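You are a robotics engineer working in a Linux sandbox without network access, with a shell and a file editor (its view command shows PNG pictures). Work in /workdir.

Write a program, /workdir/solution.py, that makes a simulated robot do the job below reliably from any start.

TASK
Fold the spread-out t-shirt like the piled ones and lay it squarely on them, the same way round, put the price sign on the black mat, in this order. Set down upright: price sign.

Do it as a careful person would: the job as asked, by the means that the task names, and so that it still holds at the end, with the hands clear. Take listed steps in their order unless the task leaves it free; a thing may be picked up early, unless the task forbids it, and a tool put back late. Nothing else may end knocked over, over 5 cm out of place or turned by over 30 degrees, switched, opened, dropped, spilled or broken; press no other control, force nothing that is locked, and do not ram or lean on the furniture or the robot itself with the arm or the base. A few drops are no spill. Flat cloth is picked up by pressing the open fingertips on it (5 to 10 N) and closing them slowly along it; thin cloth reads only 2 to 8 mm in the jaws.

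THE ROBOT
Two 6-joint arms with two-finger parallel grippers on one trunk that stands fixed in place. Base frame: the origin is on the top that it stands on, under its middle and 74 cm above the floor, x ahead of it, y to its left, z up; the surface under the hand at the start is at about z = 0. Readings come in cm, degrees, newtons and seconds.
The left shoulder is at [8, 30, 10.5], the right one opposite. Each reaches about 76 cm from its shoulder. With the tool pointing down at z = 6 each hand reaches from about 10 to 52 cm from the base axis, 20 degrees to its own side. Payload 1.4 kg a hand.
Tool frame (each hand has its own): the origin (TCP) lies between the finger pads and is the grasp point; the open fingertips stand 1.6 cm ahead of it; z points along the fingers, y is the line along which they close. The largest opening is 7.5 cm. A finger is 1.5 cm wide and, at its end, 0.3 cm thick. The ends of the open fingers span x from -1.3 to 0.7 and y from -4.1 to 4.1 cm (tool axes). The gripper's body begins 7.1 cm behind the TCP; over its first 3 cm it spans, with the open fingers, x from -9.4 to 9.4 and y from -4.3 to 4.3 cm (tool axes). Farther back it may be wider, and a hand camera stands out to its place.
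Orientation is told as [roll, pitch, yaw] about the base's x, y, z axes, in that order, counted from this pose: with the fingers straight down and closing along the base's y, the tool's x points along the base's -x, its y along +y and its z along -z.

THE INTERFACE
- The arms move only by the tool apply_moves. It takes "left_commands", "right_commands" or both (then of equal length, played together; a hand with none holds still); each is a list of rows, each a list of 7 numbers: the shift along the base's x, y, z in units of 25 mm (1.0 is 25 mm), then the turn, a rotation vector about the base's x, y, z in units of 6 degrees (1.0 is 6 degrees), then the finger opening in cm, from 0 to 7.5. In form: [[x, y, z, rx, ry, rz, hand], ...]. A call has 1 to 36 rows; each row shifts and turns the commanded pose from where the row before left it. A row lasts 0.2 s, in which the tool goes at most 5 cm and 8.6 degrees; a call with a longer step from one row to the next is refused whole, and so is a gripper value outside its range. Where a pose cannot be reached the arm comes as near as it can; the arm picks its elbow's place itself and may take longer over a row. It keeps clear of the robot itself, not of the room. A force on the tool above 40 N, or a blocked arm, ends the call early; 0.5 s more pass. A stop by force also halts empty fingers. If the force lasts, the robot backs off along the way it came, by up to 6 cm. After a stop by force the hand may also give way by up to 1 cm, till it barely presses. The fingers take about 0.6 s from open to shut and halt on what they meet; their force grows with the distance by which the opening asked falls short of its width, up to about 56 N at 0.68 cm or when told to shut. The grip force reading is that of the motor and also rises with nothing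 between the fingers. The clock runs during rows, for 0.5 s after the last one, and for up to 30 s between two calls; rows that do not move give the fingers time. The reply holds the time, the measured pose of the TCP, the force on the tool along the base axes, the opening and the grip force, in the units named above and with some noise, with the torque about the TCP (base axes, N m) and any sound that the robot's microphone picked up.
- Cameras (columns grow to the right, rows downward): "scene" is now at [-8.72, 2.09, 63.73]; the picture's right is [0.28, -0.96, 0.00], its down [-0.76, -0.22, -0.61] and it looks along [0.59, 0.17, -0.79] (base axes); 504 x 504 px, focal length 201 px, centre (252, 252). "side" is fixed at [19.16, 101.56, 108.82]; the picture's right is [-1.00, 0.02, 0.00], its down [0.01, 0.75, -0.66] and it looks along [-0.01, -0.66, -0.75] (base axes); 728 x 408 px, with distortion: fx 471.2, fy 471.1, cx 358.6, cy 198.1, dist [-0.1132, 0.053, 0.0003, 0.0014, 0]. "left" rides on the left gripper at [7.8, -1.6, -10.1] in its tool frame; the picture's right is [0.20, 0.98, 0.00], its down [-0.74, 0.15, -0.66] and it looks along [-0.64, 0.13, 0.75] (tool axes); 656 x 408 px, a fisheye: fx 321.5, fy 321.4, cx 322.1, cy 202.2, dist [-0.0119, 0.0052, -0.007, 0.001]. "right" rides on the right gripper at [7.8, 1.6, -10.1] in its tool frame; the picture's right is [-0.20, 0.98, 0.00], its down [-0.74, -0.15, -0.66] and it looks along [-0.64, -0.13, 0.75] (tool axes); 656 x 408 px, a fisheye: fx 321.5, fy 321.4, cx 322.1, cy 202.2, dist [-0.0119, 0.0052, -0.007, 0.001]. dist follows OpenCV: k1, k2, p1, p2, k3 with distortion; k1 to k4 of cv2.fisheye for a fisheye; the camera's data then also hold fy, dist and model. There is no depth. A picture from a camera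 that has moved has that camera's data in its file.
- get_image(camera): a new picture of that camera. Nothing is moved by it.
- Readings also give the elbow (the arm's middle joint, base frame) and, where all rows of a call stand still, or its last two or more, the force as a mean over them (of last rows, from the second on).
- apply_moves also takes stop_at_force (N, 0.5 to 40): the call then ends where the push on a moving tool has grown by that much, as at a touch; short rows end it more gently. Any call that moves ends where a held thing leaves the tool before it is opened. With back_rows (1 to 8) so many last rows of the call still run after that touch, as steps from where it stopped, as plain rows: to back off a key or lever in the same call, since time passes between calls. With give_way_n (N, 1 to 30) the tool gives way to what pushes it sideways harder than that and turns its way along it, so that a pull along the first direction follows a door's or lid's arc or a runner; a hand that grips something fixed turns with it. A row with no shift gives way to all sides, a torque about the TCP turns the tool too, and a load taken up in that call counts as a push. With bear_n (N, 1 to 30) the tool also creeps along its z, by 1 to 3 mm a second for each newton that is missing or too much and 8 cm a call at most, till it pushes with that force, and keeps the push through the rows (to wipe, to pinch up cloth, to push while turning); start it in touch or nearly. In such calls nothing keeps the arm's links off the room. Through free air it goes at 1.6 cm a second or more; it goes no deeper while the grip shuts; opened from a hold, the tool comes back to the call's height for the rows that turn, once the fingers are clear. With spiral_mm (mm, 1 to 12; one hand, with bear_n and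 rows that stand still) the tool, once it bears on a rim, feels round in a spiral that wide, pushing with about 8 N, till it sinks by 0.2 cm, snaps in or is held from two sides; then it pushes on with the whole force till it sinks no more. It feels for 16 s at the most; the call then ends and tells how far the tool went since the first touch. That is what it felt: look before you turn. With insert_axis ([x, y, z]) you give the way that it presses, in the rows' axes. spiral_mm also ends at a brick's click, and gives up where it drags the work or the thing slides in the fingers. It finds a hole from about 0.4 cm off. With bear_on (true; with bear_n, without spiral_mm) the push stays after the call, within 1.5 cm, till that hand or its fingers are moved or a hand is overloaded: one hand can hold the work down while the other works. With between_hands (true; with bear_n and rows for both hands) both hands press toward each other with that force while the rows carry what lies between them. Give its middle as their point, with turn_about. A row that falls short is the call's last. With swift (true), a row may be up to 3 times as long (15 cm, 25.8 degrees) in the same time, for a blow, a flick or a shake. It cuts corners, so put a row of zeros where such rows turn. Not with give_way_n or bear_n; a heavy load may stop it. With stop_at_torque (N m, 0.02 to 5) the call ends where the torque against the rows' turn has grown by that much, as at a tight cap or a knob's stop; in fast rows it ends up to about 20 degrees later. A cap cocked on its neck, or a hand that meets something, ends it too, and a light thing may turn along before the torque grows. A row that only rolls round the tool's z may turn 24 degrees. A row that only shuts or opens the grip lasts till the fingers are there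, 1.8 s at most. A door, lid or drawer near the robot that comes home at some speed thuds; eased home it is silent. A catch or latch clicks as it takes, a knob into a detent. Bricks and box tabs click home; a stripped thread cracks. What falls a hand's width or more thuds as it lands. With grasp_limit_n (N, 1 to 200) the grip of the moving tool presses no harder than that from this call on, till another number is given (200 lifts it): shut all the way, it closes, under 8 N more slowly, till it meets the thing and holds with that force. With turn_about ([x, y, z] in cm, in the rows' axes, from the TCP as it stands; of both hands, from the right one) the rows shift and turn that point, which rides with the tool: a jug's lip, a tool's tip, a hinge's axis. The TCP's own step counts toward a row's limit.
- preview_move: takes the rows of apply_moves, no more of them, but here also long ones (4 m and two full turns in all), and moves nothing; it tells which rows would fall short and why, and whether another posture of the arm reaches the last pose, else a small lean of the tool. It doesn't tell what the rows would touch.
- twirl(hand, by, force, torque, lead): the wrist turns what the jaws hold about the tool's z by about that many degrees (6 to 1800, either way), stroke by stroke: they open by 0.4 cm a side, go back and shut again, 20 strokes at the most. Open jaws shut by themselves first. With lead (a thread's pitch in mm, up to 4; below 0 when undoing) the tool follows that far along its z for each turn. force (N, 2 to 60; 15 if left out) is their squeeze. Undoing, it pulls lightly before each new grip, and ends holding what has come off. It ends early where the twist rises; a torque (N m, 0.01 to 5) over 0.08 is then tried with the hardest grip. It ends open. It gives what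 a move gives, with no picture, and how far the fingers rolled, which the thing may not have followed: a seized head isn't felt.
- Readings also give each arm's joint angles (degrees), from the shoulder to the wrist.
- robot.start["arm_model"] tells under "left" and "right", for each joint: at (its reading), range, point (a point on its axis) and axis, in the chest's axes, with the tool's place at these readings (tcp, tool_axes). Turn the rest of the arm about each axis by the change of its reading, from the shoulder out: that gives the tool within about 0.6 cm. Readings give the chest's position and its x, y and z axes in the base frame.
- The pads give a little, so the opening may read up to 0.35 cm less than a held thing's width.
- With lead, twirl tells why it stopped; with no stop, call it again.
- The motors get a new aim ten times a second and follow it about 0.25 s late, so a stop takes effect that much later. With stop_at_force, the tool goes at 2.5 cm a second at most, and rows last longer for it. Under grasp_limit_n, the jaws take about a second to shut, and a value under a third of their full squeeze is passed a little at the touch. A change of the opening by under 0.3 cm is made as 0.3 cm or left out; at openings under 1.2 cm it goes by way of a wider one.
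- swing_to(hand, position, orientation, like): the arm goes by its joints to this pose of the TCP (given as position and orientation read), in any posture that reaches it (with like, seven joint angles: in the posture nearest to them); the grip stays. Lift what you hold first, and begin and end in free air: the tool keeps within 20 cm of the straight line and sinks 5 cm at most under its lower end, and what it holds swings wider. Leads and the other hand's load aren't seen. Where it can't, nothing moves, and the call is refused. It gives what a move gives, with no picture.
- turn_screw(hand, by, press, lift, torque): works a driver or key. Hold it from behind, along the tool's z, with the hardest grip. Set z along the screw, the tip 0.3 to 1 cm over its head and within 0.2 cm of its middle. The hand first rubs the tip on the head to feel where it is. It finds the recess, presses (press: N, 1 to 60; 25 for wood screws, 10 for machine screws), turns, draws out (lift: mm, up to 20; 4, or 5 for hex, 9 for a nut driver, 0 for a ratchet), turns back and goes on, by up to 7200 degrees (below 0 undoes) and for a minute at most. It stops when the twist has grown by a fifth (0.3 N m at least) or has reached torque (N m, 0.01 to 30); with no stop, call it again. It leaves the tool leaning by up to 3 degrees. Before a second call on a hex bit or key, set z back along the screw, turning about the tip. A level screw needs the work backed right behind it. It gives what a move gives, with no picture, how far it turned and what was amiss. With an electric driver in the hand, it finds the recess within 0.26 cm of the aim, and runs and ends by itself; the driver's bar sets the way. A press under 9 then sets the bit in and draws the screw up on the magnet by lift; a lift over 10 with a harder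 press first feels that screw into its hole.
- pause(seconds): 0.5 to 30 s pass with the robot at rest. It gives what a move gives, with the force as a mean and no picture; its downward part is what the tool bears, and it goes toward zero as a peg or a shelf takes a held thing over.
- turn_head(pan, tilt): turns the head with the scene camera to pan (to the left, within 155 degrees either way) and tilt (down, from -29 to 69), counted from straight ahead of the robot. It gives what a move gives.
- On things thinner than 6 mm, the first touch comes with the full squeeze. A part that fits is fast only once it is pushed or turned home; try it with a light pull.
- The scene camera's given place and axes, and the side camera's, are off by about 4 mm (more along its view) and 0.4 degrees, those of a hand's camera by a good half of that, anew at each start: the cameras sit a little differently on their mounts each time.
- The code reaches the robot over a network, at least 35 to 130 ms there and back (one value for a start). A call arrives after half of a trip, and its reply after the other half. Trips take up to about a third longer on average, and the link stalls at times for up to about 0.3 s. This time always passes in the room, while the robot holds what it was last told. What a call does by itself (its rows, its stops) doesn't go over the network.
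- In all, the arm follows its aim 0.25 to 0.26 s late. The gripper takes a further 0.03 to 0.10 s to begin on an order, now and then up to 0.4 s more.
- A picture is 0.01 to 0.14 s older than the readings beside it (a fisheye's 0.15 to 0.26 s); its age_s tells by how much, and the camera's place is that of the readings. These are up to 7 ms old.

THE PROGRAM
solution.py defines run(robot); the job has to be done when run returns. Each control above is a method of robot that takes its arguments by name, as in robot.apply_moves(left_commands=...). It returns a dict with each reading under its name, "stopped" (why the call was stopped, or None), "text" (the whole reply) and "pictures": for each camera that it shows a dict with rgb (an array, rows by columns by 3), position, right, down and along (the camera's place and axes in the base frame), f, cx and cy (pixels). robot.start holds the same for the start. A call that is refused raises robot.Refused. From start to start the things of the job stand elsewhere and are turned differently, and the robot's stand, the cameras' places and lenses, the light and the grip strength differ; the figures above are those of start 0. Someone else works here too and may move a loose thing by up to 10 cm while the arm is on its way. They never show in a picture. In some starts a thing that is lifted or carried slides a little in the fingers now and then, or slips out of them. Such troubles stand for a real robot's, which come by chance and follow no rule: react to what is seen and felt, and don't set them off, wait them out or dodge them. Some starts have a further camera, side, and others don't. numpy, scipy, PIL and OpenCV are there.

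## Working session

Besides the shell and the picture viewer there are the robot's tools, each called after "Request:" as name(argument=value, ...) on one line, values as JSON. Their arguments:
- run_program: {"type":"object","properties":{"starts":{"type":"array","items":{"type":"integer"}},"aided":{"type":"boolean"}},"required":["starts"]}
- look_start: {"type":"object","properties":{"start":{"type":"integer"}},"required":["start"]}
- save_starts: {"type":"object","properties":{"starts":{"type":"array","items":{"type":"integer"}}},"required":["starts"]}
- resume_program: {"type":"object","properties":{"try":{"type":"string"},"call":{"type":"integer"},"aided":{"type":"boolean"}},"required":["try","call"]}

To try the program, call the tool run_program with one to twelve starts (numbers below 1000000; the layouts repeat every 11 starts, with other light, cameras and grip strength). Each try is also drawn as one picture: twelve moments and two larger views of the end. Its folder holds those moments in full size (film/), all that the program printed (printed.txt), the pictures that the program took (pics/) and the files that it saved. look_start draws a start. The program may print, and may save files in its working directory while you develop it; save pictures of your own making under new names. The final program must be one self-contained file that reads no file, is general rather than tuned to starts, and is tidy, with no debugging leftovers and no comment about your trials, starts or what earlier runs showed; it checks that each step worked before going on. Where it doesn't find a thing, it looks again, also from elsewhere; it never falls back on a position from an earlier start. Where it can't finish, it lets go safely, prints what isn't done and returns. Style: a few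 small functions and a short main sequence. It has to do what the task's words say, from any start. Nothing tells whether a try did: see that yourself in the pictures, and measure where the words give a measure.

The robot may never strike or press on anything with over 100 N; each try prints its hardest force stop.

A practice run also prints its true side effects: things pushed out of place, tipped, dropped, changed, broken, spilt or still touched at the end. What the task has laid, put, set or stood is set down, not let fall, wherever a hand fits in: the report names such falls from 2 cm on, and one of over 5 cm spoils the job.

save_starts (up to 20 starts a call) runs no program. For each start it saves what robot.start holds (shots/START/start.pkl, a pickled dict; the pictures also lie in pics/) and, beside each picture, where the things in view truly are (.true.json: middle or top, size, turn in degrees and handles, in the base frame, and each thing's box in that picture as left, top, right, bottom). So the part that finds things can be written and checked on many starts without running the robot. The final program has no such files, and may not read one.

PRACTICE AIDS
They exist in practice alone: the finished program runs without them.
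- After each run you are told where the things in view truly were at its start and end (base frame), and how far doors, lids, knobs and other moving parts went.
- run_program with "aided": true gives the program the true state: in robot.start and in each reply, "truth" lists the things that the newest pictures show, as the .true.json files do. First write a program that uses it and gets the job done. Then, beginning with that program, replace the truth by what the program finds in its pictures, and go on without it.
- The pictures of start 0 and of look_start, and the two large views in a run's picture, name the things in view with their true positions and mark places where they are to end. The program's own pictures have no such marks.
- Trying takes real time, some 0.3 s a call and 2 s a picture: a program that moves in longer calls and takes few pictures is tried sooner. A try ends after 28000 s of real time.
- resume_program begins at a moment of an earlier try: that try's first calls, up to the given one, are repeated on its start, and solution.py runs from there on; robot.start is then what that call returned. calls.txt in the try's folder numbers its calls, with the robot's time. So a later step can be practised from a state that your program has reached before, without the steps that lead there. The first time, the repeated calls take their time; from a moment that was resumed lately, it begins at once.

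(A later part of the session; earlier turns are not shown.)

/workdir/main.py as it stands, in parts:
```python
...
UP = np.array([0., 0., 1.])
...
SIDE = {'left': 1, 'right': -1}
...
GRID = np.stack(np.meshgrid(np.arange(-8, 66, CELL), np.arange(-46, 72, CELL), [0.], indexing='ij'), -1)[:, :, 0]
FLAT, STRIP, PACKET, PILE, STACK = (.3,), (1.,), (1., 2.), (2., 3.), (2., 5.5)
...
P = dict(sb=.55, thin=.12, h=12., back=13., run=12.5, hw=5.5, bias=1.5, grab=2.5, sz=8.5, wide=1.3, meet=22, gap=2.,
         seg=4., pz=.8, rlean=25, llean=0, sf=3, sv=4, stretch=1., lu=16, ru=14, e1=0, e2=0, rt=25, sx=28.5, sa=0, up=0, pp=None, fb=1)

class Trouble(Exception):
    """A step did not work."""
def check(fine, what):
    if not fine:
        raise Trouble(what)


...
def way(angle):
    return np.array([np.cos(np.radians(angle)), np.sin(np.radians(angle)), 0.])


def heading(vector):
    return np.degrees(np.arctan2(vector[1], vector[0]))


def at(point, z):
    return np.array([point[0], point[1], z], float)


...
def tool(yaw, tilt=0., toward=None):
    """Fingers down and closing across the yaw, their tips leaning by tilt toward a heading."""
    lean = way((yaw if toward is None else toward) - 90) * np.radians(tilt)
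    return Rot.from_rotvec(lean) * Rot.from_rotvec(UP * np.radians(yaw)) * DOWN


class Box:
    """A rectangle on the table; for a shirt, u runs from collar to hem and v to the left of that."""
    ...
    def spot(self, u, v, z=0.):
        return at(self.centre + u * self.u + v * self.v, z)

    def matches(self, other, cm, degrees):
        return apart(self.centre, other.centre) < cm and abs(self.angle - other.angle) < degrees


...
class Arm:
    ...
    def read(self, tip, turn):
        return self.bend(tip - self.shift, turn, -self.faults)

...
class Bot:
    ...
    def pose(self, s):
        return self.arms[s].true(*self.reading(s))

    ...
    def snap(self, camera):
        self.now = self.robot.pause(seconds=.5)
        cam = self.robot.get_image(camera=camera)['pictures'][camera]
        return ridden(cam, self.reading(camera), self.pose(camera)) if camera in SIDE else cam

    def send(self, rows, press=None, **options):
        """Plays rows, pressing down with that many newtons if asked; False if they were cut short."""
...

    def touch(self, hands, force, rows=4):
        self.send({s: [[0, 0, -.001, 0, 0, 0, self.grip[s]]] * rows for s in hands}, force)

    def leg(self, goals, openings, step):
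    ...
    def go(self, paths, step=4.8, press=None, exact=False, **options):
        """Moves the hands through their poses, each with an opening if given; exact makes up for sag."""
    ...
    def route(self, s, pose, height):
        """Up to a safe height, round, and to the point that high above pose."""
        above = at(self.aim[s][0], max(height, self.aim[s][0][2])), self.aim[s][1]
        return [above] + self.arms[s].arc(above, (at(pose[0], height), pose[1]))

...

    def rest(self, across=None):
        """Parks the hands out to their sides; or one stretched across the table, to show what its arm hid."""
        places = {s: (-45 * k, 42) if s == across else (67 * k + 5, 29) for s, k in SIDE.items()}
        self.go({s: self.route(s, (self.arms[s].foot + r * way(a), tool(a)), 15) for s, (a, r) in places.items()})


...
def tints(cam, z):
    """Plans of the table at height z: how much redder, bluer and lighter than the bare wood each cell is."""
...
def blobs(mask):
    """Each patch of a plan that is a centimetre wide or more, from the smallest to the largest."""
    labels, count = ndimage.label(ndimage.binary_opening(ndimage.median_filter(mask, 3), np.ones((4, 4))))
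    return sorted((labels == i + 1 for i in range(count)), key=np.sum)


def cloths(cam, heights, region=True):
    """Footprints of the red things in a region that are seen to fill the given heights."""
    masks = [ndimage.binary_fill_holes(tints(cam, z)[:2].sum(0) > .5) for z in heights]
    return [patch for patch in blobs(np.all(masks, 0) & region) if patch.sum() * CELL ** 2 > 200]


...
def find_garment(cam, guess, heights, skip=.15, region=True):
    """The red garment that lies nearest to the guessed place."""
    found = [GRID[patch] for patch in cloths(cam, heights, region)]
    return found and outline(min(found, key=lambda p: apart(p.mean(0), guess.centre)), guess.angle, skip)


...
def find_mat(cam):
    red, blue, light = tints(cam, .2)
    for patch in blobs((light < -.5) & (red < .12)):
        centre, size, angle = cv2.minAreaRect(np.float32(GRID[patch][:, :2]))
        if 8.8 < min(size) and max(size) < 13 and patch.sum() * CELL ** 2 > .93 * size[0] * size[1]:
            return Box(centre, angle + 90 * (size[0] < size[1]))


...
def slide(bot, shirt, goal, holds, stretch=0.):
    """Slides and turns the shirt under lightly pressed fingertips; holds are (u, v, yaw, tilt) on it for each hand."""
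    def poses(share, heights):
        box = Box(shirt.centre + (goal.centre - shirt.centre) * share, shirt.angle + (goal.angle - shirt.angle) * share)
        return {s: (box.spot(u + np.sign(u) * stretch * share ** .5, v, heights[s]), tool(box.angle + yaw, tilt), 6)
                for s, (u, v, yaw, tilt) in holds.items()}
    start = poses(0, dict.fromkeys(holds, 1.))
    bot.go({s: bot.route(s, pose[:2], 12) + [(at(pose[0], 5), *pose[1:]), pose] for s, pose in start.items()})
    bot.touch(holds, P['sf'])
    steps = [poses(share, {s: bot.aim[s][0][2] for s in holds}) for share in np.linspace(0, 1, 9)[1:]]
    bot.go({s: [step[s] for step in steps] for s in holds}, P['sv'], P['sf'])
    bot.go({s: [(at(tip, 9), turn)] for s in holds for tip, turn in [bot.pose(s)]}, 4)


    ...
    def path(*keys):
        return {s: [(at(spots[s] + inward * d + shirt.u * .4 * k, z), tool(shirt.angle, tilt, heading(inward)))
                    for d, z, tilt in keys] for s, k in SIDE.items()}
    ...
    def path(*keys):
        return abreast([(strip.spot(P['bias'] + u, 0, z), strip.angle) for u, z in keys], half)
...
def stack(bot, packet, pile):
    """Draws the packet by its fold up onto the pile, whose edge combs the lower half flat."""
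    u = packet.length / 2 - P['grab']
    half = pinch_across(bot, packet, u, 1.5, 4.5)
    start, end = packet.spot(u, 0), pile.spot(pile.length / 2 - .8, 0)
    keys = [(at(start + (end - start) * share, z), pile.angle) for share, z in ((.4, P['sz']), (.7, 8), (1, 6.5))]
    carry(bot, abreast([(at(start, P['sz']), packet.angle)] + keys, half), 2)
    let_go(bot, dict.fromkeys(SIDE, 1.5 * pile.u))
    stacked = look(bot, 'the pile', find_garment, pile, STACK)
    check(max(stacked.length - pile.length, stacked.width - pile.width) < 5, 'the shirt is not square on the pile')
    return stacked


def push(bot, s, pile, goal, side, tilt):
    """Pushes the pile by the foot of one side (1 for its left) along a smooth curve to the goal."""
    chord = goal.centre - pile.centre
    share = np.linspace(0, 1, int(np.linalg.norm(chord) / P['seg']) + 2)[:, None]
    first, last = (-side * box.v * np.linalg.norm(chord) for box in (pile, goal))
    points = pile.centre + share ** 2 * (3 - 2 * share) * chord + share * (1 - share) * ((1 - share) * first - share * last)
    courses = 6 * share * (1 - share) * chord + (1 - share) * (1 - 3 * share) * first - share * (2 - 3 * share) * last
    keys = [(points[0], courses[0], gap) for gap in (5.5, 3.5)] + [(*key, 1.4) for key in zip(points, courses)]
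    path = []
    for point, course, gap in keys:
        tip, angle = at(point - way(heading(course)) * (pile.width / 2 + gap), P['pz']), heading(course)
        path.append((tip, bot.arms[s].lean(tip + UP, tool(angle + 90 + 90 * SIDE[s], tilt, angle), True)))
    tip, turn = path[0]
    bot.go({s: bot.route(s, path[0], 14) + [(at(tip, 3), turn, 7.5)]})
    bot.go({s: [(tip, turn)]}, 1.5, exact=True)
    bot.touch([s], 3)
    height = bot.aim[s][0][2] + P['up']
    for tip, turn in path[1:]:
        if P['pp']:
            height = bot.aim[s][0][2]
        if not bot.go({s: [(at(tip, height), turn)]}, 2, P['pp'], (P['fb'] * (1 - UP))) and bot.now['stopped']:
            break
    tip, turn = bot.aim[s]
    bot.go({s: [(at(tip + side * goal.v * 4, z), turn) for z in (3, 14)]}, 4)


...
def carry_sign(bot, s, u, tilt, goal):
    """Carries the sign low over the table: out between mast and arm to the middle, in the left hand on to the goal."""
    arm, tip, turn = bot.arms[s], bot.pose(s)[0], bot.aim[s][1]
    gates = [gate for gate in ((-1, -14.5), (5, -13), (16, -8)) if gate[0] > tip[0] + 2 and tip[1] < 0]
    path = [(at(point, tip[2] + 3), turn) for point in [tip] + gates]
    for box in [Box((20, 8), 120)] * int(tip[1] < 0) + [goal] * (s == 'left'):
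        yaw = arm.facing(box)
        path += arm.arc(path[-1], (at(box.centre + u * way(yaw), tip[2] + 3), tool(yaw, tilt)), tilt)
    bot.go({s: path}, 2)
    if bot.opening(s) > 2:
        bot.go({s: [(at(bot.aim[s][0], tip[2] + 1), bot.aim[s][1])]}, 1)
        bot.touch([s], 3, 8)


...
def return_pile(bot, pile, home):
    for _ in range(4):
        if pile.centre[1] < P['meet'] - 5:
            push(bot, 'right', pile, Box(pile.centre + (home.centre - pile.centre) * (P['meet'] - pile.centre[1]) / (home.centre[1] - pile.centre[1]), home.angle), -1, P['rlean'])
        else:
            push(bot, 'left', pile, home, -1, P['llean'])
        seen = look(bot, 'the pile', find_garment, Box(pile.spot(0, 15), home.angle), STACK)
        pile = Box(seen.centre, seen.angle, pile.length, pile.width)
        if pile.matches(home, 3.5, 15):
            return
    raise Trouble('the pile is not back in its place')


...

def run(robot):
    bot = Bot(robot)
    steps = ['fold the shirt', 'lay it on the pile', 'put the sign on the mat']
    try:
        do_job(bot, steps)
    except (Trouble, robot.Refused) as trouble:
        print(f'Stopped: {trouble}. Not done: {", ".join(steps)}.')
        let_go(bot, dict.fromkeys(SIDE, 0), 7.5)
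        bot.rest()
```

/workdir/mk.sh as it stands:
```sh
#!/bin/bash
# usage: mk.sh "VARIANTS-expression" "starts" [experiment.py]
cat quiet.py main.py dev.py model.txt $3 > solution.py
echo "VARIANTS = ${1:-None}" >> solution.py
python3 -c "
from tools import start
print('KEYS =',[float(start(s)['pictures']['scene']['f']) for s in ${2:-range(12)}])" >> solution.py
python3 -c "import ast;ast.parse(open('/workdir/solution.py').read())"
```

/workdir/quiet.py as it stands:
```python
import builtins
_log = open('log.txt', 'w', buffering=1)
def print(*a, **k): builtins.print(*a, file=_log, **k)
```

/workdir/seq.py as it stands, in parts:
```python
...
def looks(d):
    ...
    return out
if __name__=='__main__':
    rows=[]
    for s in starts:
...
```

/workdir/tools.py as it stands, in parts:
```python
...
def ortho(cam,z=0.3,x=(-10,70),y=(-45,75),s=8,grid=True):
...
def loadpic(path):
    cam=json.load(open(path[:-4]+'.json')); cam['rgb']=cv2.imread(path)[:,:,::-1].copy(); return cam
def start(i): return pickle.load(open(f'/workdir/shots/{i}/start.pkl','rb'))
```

```bash
cd /workdir && for s in 0 1 2 3 4 5 6 8 9 10 11; do echo "== $s"; grep -E "T shirt" runs/033_start$s/log.txt | tail -1 | cut -c1-130;  grep -E "T fold" runs/033_start$s/log.txt | tail -2 | tr '\n' ' '; echo; done; python3 - <<'E'
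from tools import *
ims=[]
for n in (202,206,210,214):
    c=loadpic(f'runs/033_start8/pics/{n}_scene.png')
    ims.append(ortho(c,z=.2,x=(0,60),y=(30,72),s=7,grid=False))
cv2.imwrite('tmp/z.png',np.hstack(ims))
E
```

```text
== 0
    T shirt [[53.2, 44.0, 6.0], [54.7, 62.4, 5.5], [32.9, 63.6, 5.4], [32.6, 45.1, 5.1]] 7.3 own [[34.7, 48.7, 4.5], [36.6, 60.1, 
    T folded [42.8, 53.2, 3.1] 87.0 0     T folded [41.5, 52.8, 1.0] 89.0 0 
== 1
    T shirt [[33.3, 43.3, 4.3], [52.1, 43.0, 7.1], [53.9, 61.6, 4.7], [33.0, 61.7, 5.3]] 7.8 own [[33.2, 47.6, 5.1], [35.1, 59.3, 
    T folded [41.3, 51.4, 3.1] 88.0 0     T folded [39.8, 51.4, 1.0] 88.0 0 
== 2
    T shirt [[53.2, 43.1, 6.5], [54.7, 61.1, 6.0], [34.7, 63.8, 5.6], [33.5, 44.5, 5.3]] 7.6 own [[34.6, 48.9, 4.6], [36.5, 58.4, 
    T folded [41.6, 52.3, 1.0] 89.0 0     T folded [43.4, 52.3, 3.1] 89.0 0 
== 3
    T shirt [[53.6, 40.3, 6.1], [54.1, 58.8, 5.8], [34.6, 60.9, 5.4], [33.5, 40.9, 5.7]] 7.1 own [[34.3, 46.2, 4.9], [35.7, 54.1, 
    T folded [42.8, 49.1, 3.1] 89.0 0     T folded [42.0, 49.1, 1.0] 89.0 0 
== 4
    T shirt [[51.9, 47.6, 6.3], [52.5, 65.0, 6.0], [32.0, 68.3, 5.1], [30.2, 48.8, 5.0]] 7.4 own [[34.2, 53.1, 4.8], [34.3, 61.0, 
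    T folded [39.9, 56.9, 3.1] 90.0 0     T folded [38.9, 54.2, 1.0] 87.0 0 
== 5
    T shirt [[34.5, 43.0, 5.4], [54.3, 44.7, 7.2], [53.6, 61.4, 5.4], [33.2, 62.3, 5.5]] 7.5 own [[35.3, 47.3, 5.0], [34.3, 57.3, 
    T folded [42.1, 53.0, 3.1] 84.0 0     T folded [40.5, 51.9, 1.0] 88.0 0 
== 6
    T shirt [[34.5, 44.0, 4.8], [54.0, 45.7, 5.3], [53.0, 64.6, 5.0], [32.3, 64.9, 5.0]] 7.1 own [[35.1, 46.4, 5.1], [35.6, 59.8, 
    T folded [41.2, 54.8, 3.1] 88.0 0     T folded [40.2, 53.6, 1.0] 89.0 0 
== 8
    T shirt [[34.5, 44.2, 5.9], [53.7, 44.5, 6.0], [54.5, 61.6, 5.7], [33.6, 62.8, 5.1]] 7.6 own [[35.6, 49.2, 4.8], [37.2, 59.0, 
    T folded [43.0, 52.7, 3.1] 88.0 0     T folded [41.8, 51.6, 1.0] 89.0 0 
== 9
    T shirt [[35.3, 43.2, 6.2], [55.1, 44.5, 5.8], [54.2, 62.6, 4.8], [34.0, 62.3, 6.1]] 7.4 own [[36.5, 48.9, 5.1], [36.7, 56.9, 
    T folded [43.2, 52.9, 3.1] 88.0 0     T folded [41.9, 51.8, 1.0] 90.0 0 
== 10
    T shirt [[33.1, 44.6, 5.2], [54.8, 45.3, 5.4], [54.4, 63.4, 5.2], [33.4, 64.0, 5.4]] 7.2 own [[36.6, 47.0, 5.0], [37.0, 58.8, 
    T folded [41.6, 53.6, 3.1] 87.0 0     T folded [40.4, 52.7, 1.0] 89.0 0 
== 11
    T shirt [[34.0, 41.3, 4.9], [55.1, 43.6, 6.3], [53.4, 60.4, 5.2], [32.1, 60.8, 5.5]] 7.1 own [[36.8, 46.8, 4.9], [35.5, 55.0, 
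    T folded [42.6, 51.7, 3.1] 88.0 0     T folded [41.2, 50.4, 1.0] 90.0 0 
```

View /workdir/tmp/z.png

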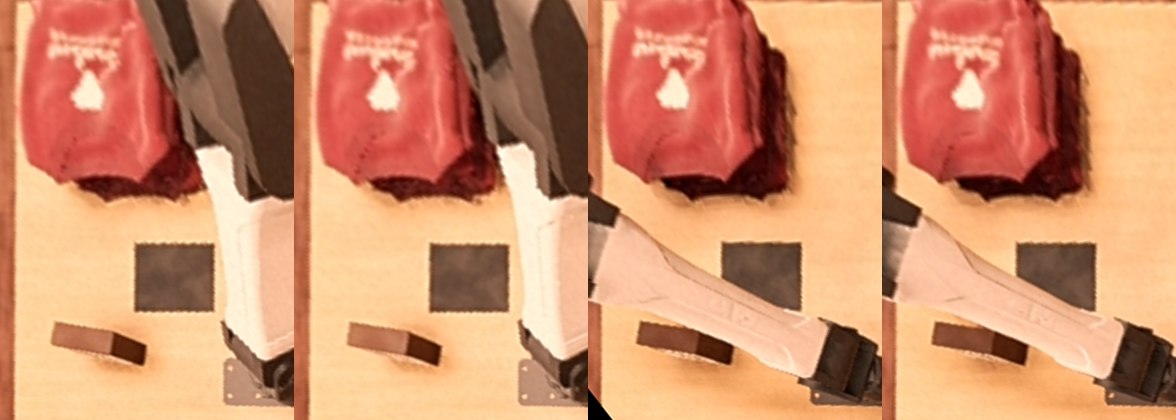

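```bash
cd /workdir && cat > tmp/matchk.py <<'E'
import sys,glob; sys.path.insert(0,'.')
from tools import *
import main as M
def stat(c):
    red,blue,light=M.tints(c,.2)
    reg=(abs(M.GRID[...,0]-21)<3)&(abs(M.GRID[...,1]-47.5)<3.5)
    return [np.nanpercentile(a[reg],[5,50,95]).round(2) for a in (red,blue,light)]
for n in (202,206):
    c=loadpic(f'runs/033_start8/pics/{n}_scene.png'); print(stat(c))
    red,blue,light=M.tints(c,.2)
    for patch in M.blobs((light<-.5)&(red<.12)):
        centre,size,angle=cv2.minAreaRect(np.float32(M.GRID[patch][:,:2])); print(np.round(centre,1),np.round(size,1),patch.sum()*.0625/size[0]/size[1])
import re
for d in sorted(glob.glob('runs/03[23]_start*')):
    ps=[p for p in sorted(glob.glob(f'{d}/pics/*scene.png')) if not p.split('/')[-1].startswith('000')]
    k=-1
    for l in open(d+'/log.txt'):
        if l.startswith('#') and 'pic scene' in l: k+=1
        if 'SEEN the black' in l:
            c=loadpic(ps[k]); red,blue,light=M.tints(c,.2)
            o=[]
            for patch in M.blobs((light<-.5)&(red<.12)):
                centre,size,angle=cv2.minAreaRect(np.float32(M.GRID[patch][:,:2]))
                if abs(centre[0]-21)<3 and abs(centre[1]-47)<3: o=(np.round(size,1),round(patch.sum()*.0625/size[0]/size[1],2))
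            print(d[5:],*stat(c),o)
E
python3 tmp/matchk.py
```

```text
[array([0.07, 0.08, 0.1 ]), array([0.07, 0.09, 0.11]), array([-0.92, -0.83, -0.71])]
[59.2 47.5] [1. 1.] 1.4375
[ 7.8 26.8] [1. 1.] 1.5
[50.1  9. ] [1.  1.2] 1.3
[47.2 10.2] [1.5 2. ] 1.1458333333333333
[ 9.2 36.9] [5.8 1.8] 0.8545455807121705
[ 63.7 -29.3] [2.4 5. ] 0.8749062015325327
[ 63.5 -20.5] [3.5 4.5] 0.8412698412698413
[ 5.1 24.1] [6.2 5.8] 0.7791304347826088
[61.7  5.7] [ 5.6 10.9] 0.4678533797635066
[58.3 50.2] [16.3  2.2] 0.8235090553909438
[  5.1 -23.8] [8.  6.2] 0.815
[62.  -3.1] [ 7.4 14.5] 0.4388166074395812
[  6.5 -34.5] [ 8.9 10.4] 0.5827165942738718
[57.5 -8.4] [ 5.  18.5] 0.585134902874756
[-2.1 -0.2] [12.4  7.2] 0.7823504007270912
[20.5 47. ] [9.9 8.8] 0.9547367315202914
[45.9 42.3] [28.7  8.8] 0.5446219079068254
[array([0.07, 0.08, 0.1 ]), array([0.07, 0.09, 0.11]), array([-0.93, -0.83, -0.71])]
[ 4.9 34.4] [0.8 0.8] 1.7777777777777777
[ 13.1 -36.6] [1.2 0.8] 1.5999999999999999
[55.  44.8] [1. 1.] 1.5625
[50.2  8.2] [1.  1.5] 1.25
[63.8 46.4] [1.2 1.5] 1.2
[47.4  9.6] [1.2 1.8] 1.2285714285714284
[ 9.  36.4] [5.5 1.9] 0.7448680279115625
[ 63.5 -28.7] [2.4 5.5] 0.8910872142899778
[ 63.5 -20. ] [3.5 4.5] 0.9246031746031745
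[61.5  5. ] [ 5.4 12. ] 0.4400311986298741
[ 5.1 24.4] [6.8 5.8] 0.7568438003220612
[58.3 48.4] [16.2  2.4] 0.8121332782409555
[  5.2 -23.5] [7. 6.] 0.9151785714285715
[62.1 -3.8] [ 7.2 14.5] 0.4513688794238982
[  6.6 -34.6] [ 9.2 10.4] 0.5538256256372739
[57.7 -9. ] [ 5.  18.9] 0.583451361066059
[-2.2 -0.8] [13.1  7.6] 0.7395929777352176
[20. 47.] [9.5 8.5] 0.986842105263158
[46.3 40.8] [28.6  9.2] 0.5453767137379094
032_start17 [-0.07 -0.06 -0.04] [0.15 0.17 0.18] [-1.06 -0.95 -0.83] (array([11. ,  9.2]), np.float64(1.04))
032_start18 [-0.05 -0.04 -0.03] [0.14 0.15 0.16] [-1.03 -0.94 -0.83] (array([ 9.7, 11.2]), np.float64(1.02))
032_start19 [-0.06 -0.04 -0.02] [0.13 0.15 0.17] [-0.97 -0.88 -0.78] (array([11. ,  9.2]), np.float64(1.05))
032_start2 [-0.01 -0.    0.01] [0.08 0.08 0.09] [-0.84 -0.77 -0.65] (array([10.7,  9.2]), np.float64(1.05))
032_start28 [-0.02 -0.01 -0.  ] [0.07 0.07 0.08] [-0.86 -0.78 -0.67] (array([ 9.5, 11.2]), np.float64(1.04))
032_start29 [-0.05 -0.02  0.01] [0.11 0.14 0.17] [-1.02 -0.92 -0.78] (array([11.2,  9.5]), np.float64(1.03))
032_start31 [-0.02 -0.01  0.01] [0.12 0.14 0.15] [-1.  -0.9 -0.8] (array([11.2,  9.5]), np.float64(1.04))
032_start32 [-0.07 -0.06 -0.04] [0.15 0.16 0.17] [-1.01 -0.91 -0.79] (array([11. ,  9.5]), np.float64(1.03))
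032_start37 [-0.05 -0.04 -0.02] [0.13 0.14 0.16] [-0.89 -0.81 -0.7 ] (array([11. ,  9.2]), np.float64(1.03))
032_start39 [-0.02 -0.01 -0.  ] [0.1  0.11 0.13] [-0.96 -0.86 -0.73] (array([11. ,  9.5]), np.float64(1.03))
032_start6 [0.   0.01 0.02] [0.12 0.13 0.14] [-1.01 -0.92 -0.8 ] (array([11.2,  9.8]), np.float64(0.99))
032_start9 [-0.05 -0.03 -0.02] [0.13 0.15 0.17] [-0.99 -0.9  -0.79] (array([11.2,  9.5]), np.float64(1.01))
033_start0 [-0.06 -0.05 -0.03] [0.15 0.17 0.18] [-0.98 -0.9  -0.79] (array([11. ,  9.5]), np.float64(1.03))
033_start1 [-0.05 -0.04 -0.03] [0.17 0.18 0.19] [-1.05 -0.94 -0.83] (array([11.2,  9.5]), np.float64(1.03))
033_start10 [-0.07 -0.06 -0.04] [0.15 0.16 0.17] [-1.   -0.93 -0.82] (array([11. ,  9.2]), np.float64(1.05))
033_start11 [-0.08 -0.06 -0.05] [0.18 0.19 0.21] [-1.05 -0.98 -0.87] (array([11.2,  9.8]), np.float64(1.02))
033_start2 [-0.01 -0.    0.01] [0.08 0.09 0.1 ] [-0.85 -0.77 -0.66] (array([10.7,  9.2]), np.float64(1.05))
033_start3 [-0.07 -0.05 -0.03] [0.17 0.19 0.21] [-1.09 -1.   -0.87] (array([11. ,  9.5]), np.float64(1.02))
033_start5 [-0.01  0.01  0.03] [0.08 0.1  0.12] [-0.97 -0.85 -0.72] (array([11.2,  9.5]), np.float64(1.02))
033_start6 [-0.    0.01  0.02] [0.12 0.13 0.14] [-0.99 -0.9  -0.78] (array([11.2,  9.8]), np.float64(1.0))
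033_start9 [-0.05 -0.03 -0.01] [0.14 0.16 0.18] [-0.98 -0.9  -0.79] (array([11.2,  9.5]), np.float64(1.01))
```

```bash
cd /workdir && python3 seq.py 033 "[0,1,2,3,5,6,8,9,10,11]" "[-1]" 5.5 6.5 "(24,62,36,70)" 5
```

```text
(no output)
```

View /workdir/tmp/z.png

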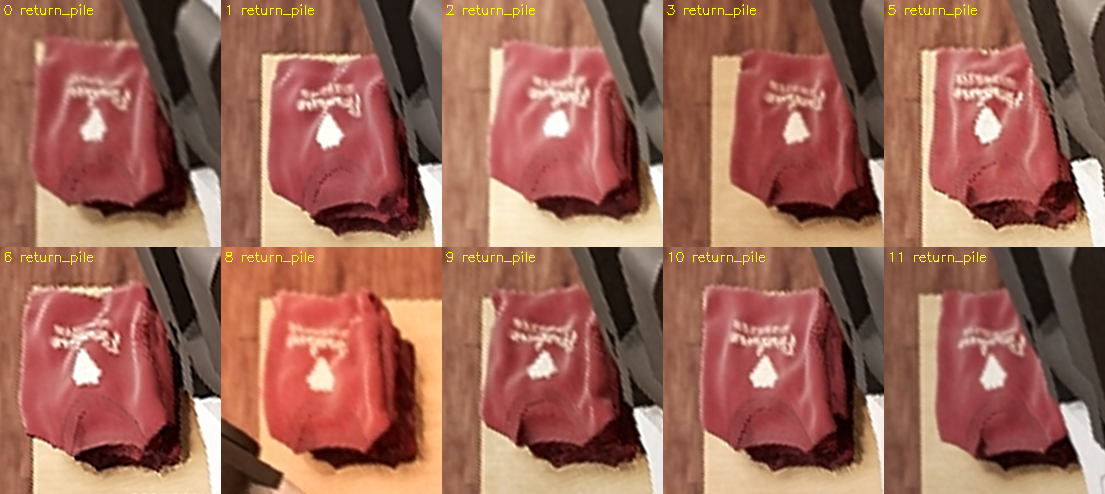

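```bash
cd /workdir && cat > tmp/st.py <<'E'
import sys; sys.path.insert(0,'.')
from tools import *
import main as M, seq
ims=[]
for s in 2,4:
    L=seq.looks(f'runs/033_start{s}')
    p=[l for l in L if l[1]=='return_pile']
    for q,_ in p[-3:]:
        c=loadpic(q)
        im=ortho(c,z=5.5,x=(24,62),y=(32,70),s=5,grid=False)
        m=np.all([M.ndimage.binary_fill_holes(M.tints(c,z)[:2].sum(0)>.5) for z in M.STACK],0)
        mm=m[int((24+8)*4):int((62+8)*4),int((32+46)*4):int((70+46)*4)][::-1,::-1]
        ims.append(np.vstack([im,cv2.cvtColor(cv2.resize(np.uint8(mm)*255,im.shape[1::-1]),cv2.COLOR_GRAY2BGR)]))
cv2.imwrite('tmp/z.png',np.hstack(ims))
E
python3 tmp/st.py
```

```text
Traceback (most recent call last):
  File "/workdir/tmp/st.py", line 3, in <module>
    import main as M, seq
  File "/workdir/seq.py", line 4, in <module>
    run=sys.argv[1]; starts=eval(sys.argv[2]); sel=eval(sys.argv[3]); z=float(sys.argv[4]); S=float(sys.argv[5]); box=eval(sys.argv[6]) if len(sys.argv)>6 else (2,62,-18,42)
        ~~~~~~~~^^^
IndexError: list index out of range
```

View /workdir/tmp/z.png

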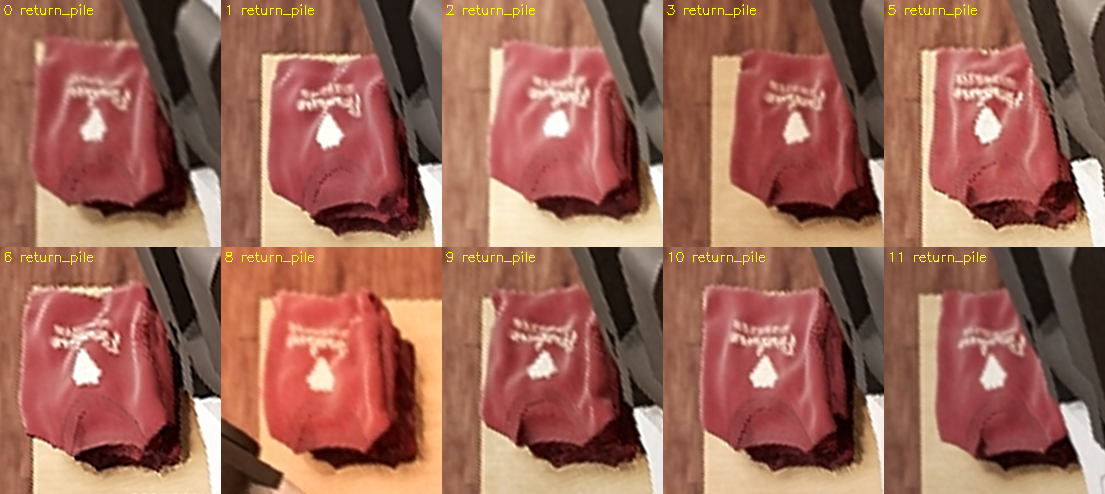

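```bash
cd /workdir && python3 - <<'E'
s=open('seq.py').read()
l=[x for x in s.split('\n') if x.startswith('run=sys')][0]
s=s.replace(l+'\n','').replace("if __name__=='__main__':\n","if __name__=='__main__':\n    "+l+'\n')
open('seq.py','w').write(s)
E
python3 tmp/st.py
```

```text
(no output)
```

View /workdir/tmp/z.png

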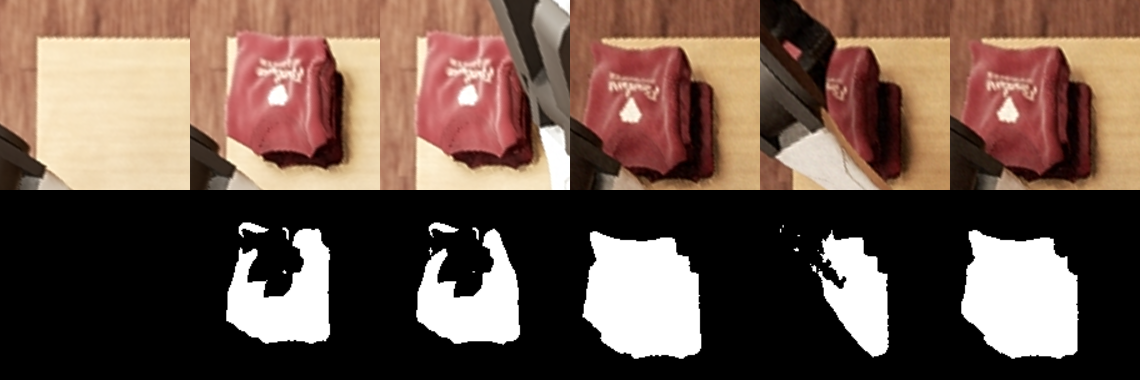

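```bash
cd /workdir && cat > tmp/st2.py <<'E'
import sys; sys.path.insert(0,'.')
from tools import *
import main as M, seq
G=M.GRID
for s in 0,1,2,3,5,6,8,9,10,11:
    L=seq.looks(f'runs/033_start{s}')
    p=[l for l in L if l[1]=='return_pile']
    c=loadpic(p[-2 if s!=8 else -1][0])
    t=M.tints(c,5.5); r=t[0]+t[1]
    cloth=(abs(G[...,0]-47)<6)&(abs(G[...,1]-53)<6)
    floor=(G[...,0]>59)&(G[...,1]>30)&(G[...,1]<70)
    wood=(abs(G[...,0]-40)<12)&(abs(G[...,1]-10)<20)
    print(s,*[np.nanpercentile(r[m],q).round(2) for m,q in ((cloth,[10,30,50,90]),(floor,[50,90,99]),(wood,[50,99]))], 'blue',*[np.nanpercentile(t[1][m],q).round(2) for m,q in ((cloth,[5,50]),(floor,[50,99]))])
E
python3 tmp/st2.py
```

```text
0 [0.28 0.44 0.63 0.88] [0.29 0.33 0.36] [-0.02  0.02] blue [0.18 0.25] [0.04 0.07]
1 [0.26 0.45 0.61 0.91] [0.33 0.36 0.38] [-0.02  0.01] blue [0.18 0.26] [0.06 0.08]
2 [0.19 0.34 0.54 0.8 ] [0.22 0.26 0.29] [-0.02  0.01] blue [0.14 0.19] [-0.02 -0.  ]
3 [0.28 0.54 0.78 0.99] [0.34 0.38 0.41] [-0.02  0.02] blue [0.17 0.3 ] [0.08 0.11]
5 [0.19 0.37 0.52 0.83] [0.28 0.32 0.34] [-0.02  0.02] blue [0.13 0.19] [-0.01  0.02]
6 [0.18 0.46 0.68 0.96] [0.31 0.34 0.37] [-0.02  0.01] blue [0.18 0.23] [0.02 0.04]
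8 [0.2  0.44 0.65 0.83] [0.31 0.35 0.37] [-0.02  0.02] blue [0.13 0.19] [-0.03  0.01]
9 [0.28 0.48 0.67 0.97] [0.3  0.34 0.36] [-0.02  0.02] blue [0.19 0.26] [0.05 0.08]
10 [0.24 0.42 0.6  0.89] [0.29 0.32 0.35] [-0.02  0.02] blue [0.19 0.25] [0.05 0.08]
11 [0.28 0.49 0.73 0.96] [0.32 0.35 0.38] [-0.01  0.02] blue [0.21 0.28] [0.07 0.09]
```

```bash
cd /workdir && for s in 0 1 2 3 4 5 6 8 9 10 11; do echo "== $s"; awk '/<fetch_pile/{p=1} p' runs/033_start$s/log.txt | grep -E "T folded|SEEN the pile" | sed 's/    T folded//; s/  SEEN the pile//' | tr '\n' ' ' | sed 's/> />\n/g; s/ 0  / /g' | head -5; done | cut -c1-140
```

```text
== 0
 <[46.9 10.9] a=1.7 20.2x17.3>
 <[46.8 10.7] a=0.9 24.1x19.0>
 <[47.8 25.4] a=-0.7 23.8x19.8>
 [42.8, 53.2, 3.1] 87.0 [41.5, 52.8, 1.0] 89.0 <[43.5 54.4] a=-1.6 23.4x20.2>
== 1
 <[47.7  5.9] a=-4.9 21.8x17.3>
 <[48.3  5.7] a=-4.4 25.0x18.8>
 <[48.5 21.7] a=-4.2 25.7x19.7>
 [41.3, 51.4, 3.1] 88.0 [39.8, 51.4, 1.0] 88.0 <[40.5 52.2] a=-1.7 23.7x20.0>
== 2
 <[46.3 10.3] a=0.8 20.9x17.0>
 <[46.8 10.2] a=-0.0 24.0x18.4>
 <[47.6 19.9] a=-8.2 24.0x19.2>
 <[47.7 19.9] a=-8.1 23.7x19.1>
 [41.6, 52.3, 1.0] 89.0 [43.4, 52.3, 3.1] 89.0 <[40.9 52. ] a=-7.3 19.2x19.3>
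== 3
 <[47.3  9.8] a=-0.0 21.0x17.0>
 <[47.1  9.8] a=-2.4 24.0x18.5>
 <[47.1 20. ] a=-4.6 23.2x19.0>
 <[47.1 20. ] a=-3.8 23.4x19.1>
 [42.8, 49.1, 3.1] 89.0 [42.0, 49.1, 1.0] 89.0 <[42.2 49. ] a=-2.3 23.1x19.5>
== 4
 <[48.5  9.7] a=1.7 22.3x17.1>
 <[49.1  9.3] a=-2.6 25.6x18.6>
 <[47.8 19.4] a=6.2 25.9x23.1>
 [39.8, 56.5, 3.1] 91.0 [38.9, 53.6, 1.0] 89.0 <[39.8 55.1] a=6.6 24.3x21.5>
 [39.9, 56.9, 3.1] 90.0 [38.9, 54.2, 1.0] 87.0 <[40.4 49.9] a=17.0 24.3x10.6>
== 5
 <[47.1  8. ] a=-3.9 21.3x17.4>
 <[47.7  6.7] a=-0.7 25.3x17.9>
 <[47.7 23.2] a=-1.5 25.3x19.2>
 [42.1, 53.0, 3.1] 84.0 [40.5, 51.9, 1.0] 88.0 <[41.1 52.6] a=-2.2 22.9x19.1>
== 6
 <[48.4 10.5] a=1.5 22.1x17.5>
 <[49.3  9.7] a=1.5 25.7x19.6>
 <[49.5 20.5] a=-1.4 25.7x21.1>
 [41.2, 54.8, 3.1] 88.0 [40.2, 53.6, 1.0] 89.0 <[42.5 55.6] a=-0.7 24.4x21.3>
== 8
 <[47.2  8. ] a=-1.4 21.6x17.0>
 <[47.8  7.5] a=-2.4 24.6x17.9>
 <[48.  25.1] a=-5.6 24.0x19.5>
 [43.0, 52.7, 3.1] 88.0 [41.8, 51.6, 1.0] 89.0 <[42.6 52.9] a=-0.8 23.6x20.1>
 [43.0, 52.7, 3.1] 88.0 [41.8, 51.6, 1.0] 89.0 [43.0, 52.7, 3.1] 88.0 [41.8, 51.6, 1.0] 89.0 0 == 9
 <[47.4  9.9] a=-0.0 21.2x17.2>
 <[47.7  9.2] a=0.7 24.7x18.1>
 <[47.9 22.9] a=-5.8 24.4x19.3>
 [43.2, 52.9, 3.1] 88.0 [41.9, 51.8, 1.0] 90.0 <[43.  52.7] a=-4.1 23.7x19.5>
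== 10
 <[46.4  8.6] a=-0.7 20.7x17.3>
 <[47.2  8.1] a=0.7 25.2x19.3>
 <[48.3 24.5] a=-1.4 24.8x19.9>
 [41.6, 53.6, 3.1] 87.0 [40.4, 52.7, 1.0] 89.0 <[42.7 53.6] a=-0.0 24.1x20.2>
== 11
 <[47.6 11.4] a=0.7 20.8x17.3>
 <[47.6 10.4] a=2.9 20.9x17.4>
 <[47.6  9.4] a=5.9 25.4x17.9>
 <[47.4 21.2] a=2.6 25.4x19.1>
 [42.6, 51.7, 3.1] 88.0 [41.2, 50.4, 1.0] 90.0 <[43.2 51.7] a=0.7 24.9x19.5>
```

```bash
cd /workdir && cp main.py tmp/main_033.py && python3 - <<'E'
s=open('main.py').read()
def rep(a,b):
    global s
    assert s.count(a)==1,(s.count(a),a)
    s=s.replace(a,b)
rep('''    def touch(self, hands, force, rows=4):
        self.send({s: [[0, 0, -.001, 0, 0, 0, self.grip[s]]] * rows for s in hands}, force)
''','''    def touch(self, hands):
        """Lowers the hands gently until they sink no more."""
        for _ in range(4):
            heights = {s: self.pose(s)[0][2] for s in hands}
            self.send({s: [[0, 0, -.001, 0, 0, 0, self.grip[s]]] * 6 for s in hands}, 3)
            if all(z - self.pose(s)[0][2] < .2 for s, z in heights.items()):
                return
''')
rep('''    def rest(self, across=None):
        """Parks the hands out to their sides; or one stretched across the table, to show what its arm hid."""
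        places = {s: (-45 * k, 42) if s == across else (67 * k + 5, 29) for s, k in SIDE.items()}
        self.go({s: self.route(s, (self.arms[s].foot + r * way(a), tool(a)), 15) for s, (a, r) in places.items()})
''','''    def draw_back(self, hands):
        """Lifts the hands, then draws each toward its own shoulder and so away from the other arm."""
        self.go({s: [(at(tip, max(tip[2], 6)), turn), (at(tip + 5 * way(heading(self.arms[s].foot - tip)), 10), turn)]
                 for s in hands for tip, turn in [self.pose(s)]}, 4)

    def rest(self, across=None):
        """Parks the hands out to their sides; or one stretched across the table, to show what its arm hid."""
        places = {s: (-45 * k, 42) if s == across else (67 * k + 5, 29) for s, k in SIDE.items()}
        for s in *SIDE, None:
            if self.go({s: self.route(s, (self.arms[s].foot + r * way(a), tool(a)), 15) for s, (a, r) in places.items()}):
                return
            check(s, 'the arms are blocked')
            self.draw_back([s])
''')
rep("bot.touch(holds, P['sf'])","bot.touch(holds)")
rep("""    bot.go({s: [(at(tip, 9), turn)] for s in holds for tip, turn in [bot.pose(s)]}, 4)
""","""    bot.draw_back(holds)
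""")
rep("bot.touch([s], 3, 8)","bot.touch([s])")
rep('''    for patch in blobs((light < -.5) & (red < .12)):
''','''    for patch in (patch for limit in (.12, .2, .3) for patch in blobs((light < -.5) & (red < limit))):
''')
rep("pile.spot(pile.length / 2 - .8, 0)","pile.spot(pile.length / 2 - P['end'], 0)")
rep("up=0, pp=None, fb=1)","up=.4, fb=1, end=1.9)")
rep("meet=22","meet=23")
rep('''    bot.go({s: bot.route(s, path[0], 14) + [(at(tip, 3), turn, 7.5)]})
    bot.go({s: [(tip, turn)]}, 1.5, exact=True)
    bot.touch([s], 3)
    height = bot.aim[s][0][2] + P['up']
    for tip, turn in path[1:]:
        if P['pp']:
            height = bot.aim[s][0][2]
        if not bot.go({s: [(at(tip, height), turn)]}, 2, P['pp'], (P['fb'] * (1 - UP))) and bot.now['stopped']:
            break
''','''    bot.go({s: bot.route(s, path[0], 14) + [(at(tip, 5), turn, 7.5)]})
    bot.go({s: [(at(tip, 2.7), turn)]}, 1.5, exact=1 - UP)
    bot.touch([s])
    height = bot.aim[s][0][2] + P['up']
    for tip, turn in path[1:]:
        if not bot.go({s: [(at(tip, height), turn)]}, 2, exact=P['fb'] * (1 - UP)) and bot.now['stopped']:
            break
''')
rep('''    found = [GRID[patch] for patch in cloths(cam, heights, region)]
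''','''    found = [GRID[filled_out(patch) if heights == STACK else patch] for patch in cloths(cam, heights, region)]
''')
rep('''def cloths(cam, heights, region=True):''','''def filled_out(patch):
    return cv2.fillConvexPoly(np.uint8(patch), cv2.convexHull(cv2.findNonZero(np.uint8(patch))), 1) > 0


def cloths(cam, heights, region=True):''')
rep('''        pile = Box(seen.centre, seen.angle, pile.length, pile.width)
        if pile.matches(home, 3.5, 15):
            return
    raise Trouble('the pile is not back in its place')
''','''        pile = Box(seen.centre, home.angle + np.clip(seen.angle - home.angle, -6, 6), pile.length, pile.width)
        if (home.centre - pile.centre) @ home.v < 2.5:
            break
    check(seen.matches(home, 5, 25), 'the pile is not back in its place')
''')
open('main.py','w').write(s)
d=open('dev.py').read()
d=d.replace("def run(robot):\n    robot.start.setdefault",'''_stack = stack


def close_up(bot, box):
    for places in ({'left': (box.spot(-8, 24, 9), -70), 'right': (box.spot(-8, -24, 9), 70)}, {'left': (box.spot(-10, 4, 20), -10)}):
        bot.go({s: bot.route(s, (p, tool(a, 20 * (p[2] < 10))), 15) + [(p, tool(a, 20 * (p[2] < 10)), 7.5)] for s, (p, a) in places.items()})
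        for s in places:
            bot.snap(s)
        bot.rest()


def stack(bot, packet, pile):
    found = _stack(bot, packet, pile)
    if P.get('close'):
        close_up(bot, found)
    return found


def run(robot):
    robot.start.setdefault''')
open('dev.py','w').write(d)
E
python3 chk.py 0 "dict(close=1)"; python3 chk.py 7; python3 - <<'E'
import sys; sys.path.insert(0,'/workdir')
from tools import *
import main as M, seq
print([vars(M.find_mat(loadpic(f'/workdir/runs/033_start8/pics/{n}_scene.png')))['centre'] for n in (202,206)])
for s in 0,1,2,3,5,6,8,9,10,11:
    L=seq.looks(f'/workdir/runs/033_start{s}')
    o=[]
    for p,w in L:
        if w in('stack','return_pile'):
            b=M.find_garment(loadpic(p),M.Box((46,25),0),M.STACK)
            o.append('<%.1f %.1f a%.0f %.1fx%.1f>'%(*b.centre[:2],b.angle,b.length,b.width) if b else '-')
    print(s,*o)
E
```

```text
 8 rows err 0.0 right 7 | arms 3.6 upper motor 7 | self 6.1 cam mastfoot right 7 | low 5.9 << #66 127s slide<bring |l [45.5  9.1  2. ] k0 t0 F[ 0 -1  0] g
#154 297s rest |l [15.  57.6 16. ] k0 t3 F[ 0 -1  0] g7.50 |r [ 19.6 -55.6  16. ] k-0 t3 F[1 0 0] g7 time 297
 8 rows err 0.0 right 7 | arms 3.6 upper motor 7 | self 6.1 cam mastfoot right 7 | low 5.9 << #52 91s slide<bring |l [45.5  9.1  2. ] k0 t0 F[0 0 0] g6.00
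 8 rows err 0.0 left 7 | arms 3.2 motor upper 7 | self 7.0 cam mastfoot left 7 | low 10.7 << #123 231s take_sign<move_sign |l [  2.5 -16.    2. ] k0 t0 F
 4 rows err 0 | arms 3.2 motor upper 0 | self 99 | low 99.0 << #124 232s take_sign<move_sign |l [  2.5 -16.    2. ] k0 t0 F
 22 rows err 0.0 left 21 | arms 3.8 motor upper 4 | self 6.5 fing mastfoot left 3 | low 12.3 << #125 237s carry_sign<move_sign |l [22.3 11.1  6. ] k0 t0 F[0
#131 256s rest |l [15.  57.6 16. ] k0 t3 F[0 0 0] g7.50 |r [ 19.6 -55.6  16. ] k-0 t3 F[0 0 0] g7.50 time 256
[array([20.375, 47.   ,  0.   ]), array([20.375, 47.   ,  0.   ])]
0 <47.0 10.8 a2 24.4x19.5> <48.0 25.4 a0 24.5x20.2> <43.9 54.5 a-1 24.3x20.5> <43.1 55.3 a9 24.9x19.1>
1 <48.5 5.8 a-5 25.5x19.7> <48.8 21.6 a-5 26.3x20.4> <40.8 52.3 a-1 24.4x20.1> <40.4 52.7 a7 25.2x19.5>
2 <46.8 10.1 a0 24.0x18.8> <47.8 20.0 a-6 24.3x19.5> <47.9 20.0 a-6 24.1x19.5> <42.1 51.9 a-6 21.7x19.9> <41.4 52.1 a-3 20.6x19.7>
3 <47.2 9.9 a-2 24.2x19.2> <47.4 20.1 a-3 23.8x19.4> <47.2 20.2 a-3 23.8x19.5> <42.4 49.0 a-1 23.3x20.0> <42.0 50.3 a6 23.8x17.3>
5 <48.0 6.8 a0 26.0x18.4> <48.0 23.2 a-2 26.1x19.4> <41.6 52.7 a-2 23.8x19.3> <40.2 53.3 a8 22.5x18.2>
6 <49.5 9.7 a1 26.5x20.2> <49.7 20.6 a-1 26.4x21.3> <42.9 55.7 a0 25.2x21.4> <42.7 55.7 a1 25.2x21.6>
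8 <48.0 7.6 a-1 25.0x18.8> <48.1 25.2 a-5 24.5x19.5> <42.8 52.9 a0 24.0x20.2>
9 <47.7 9.2 a1 25.1x19.1> <48.0 23.1 a-4 24.9x19.9> <43.3 53.0 a-1 24.4x20.5> <43.0 53.9 a7 25.2x18.8>
10 <47.3 8.0 a1 25.8x19.5> <48.5 24.5 a-1 25.4x20.1> <42.9 53.6 a0 24.8x20.2> <42.8 53.5 a0 24.5x20.5>
11 <47.7 9.3 a6 25.6x18.3> <47.7 21.3 a1 25.6x19.5> <43.4 51.8 a1 25.3x20.0> <39.2 53.6 a19 21.0x15.6>
```

```bash
cd /workdir && ./mk.sh "[dict(close=1,up=.3),dict(close=1,up=.5)]" "[12,13,14,15,16,17,7,19,20,21,22,4]"
```

```text
(no output)
```

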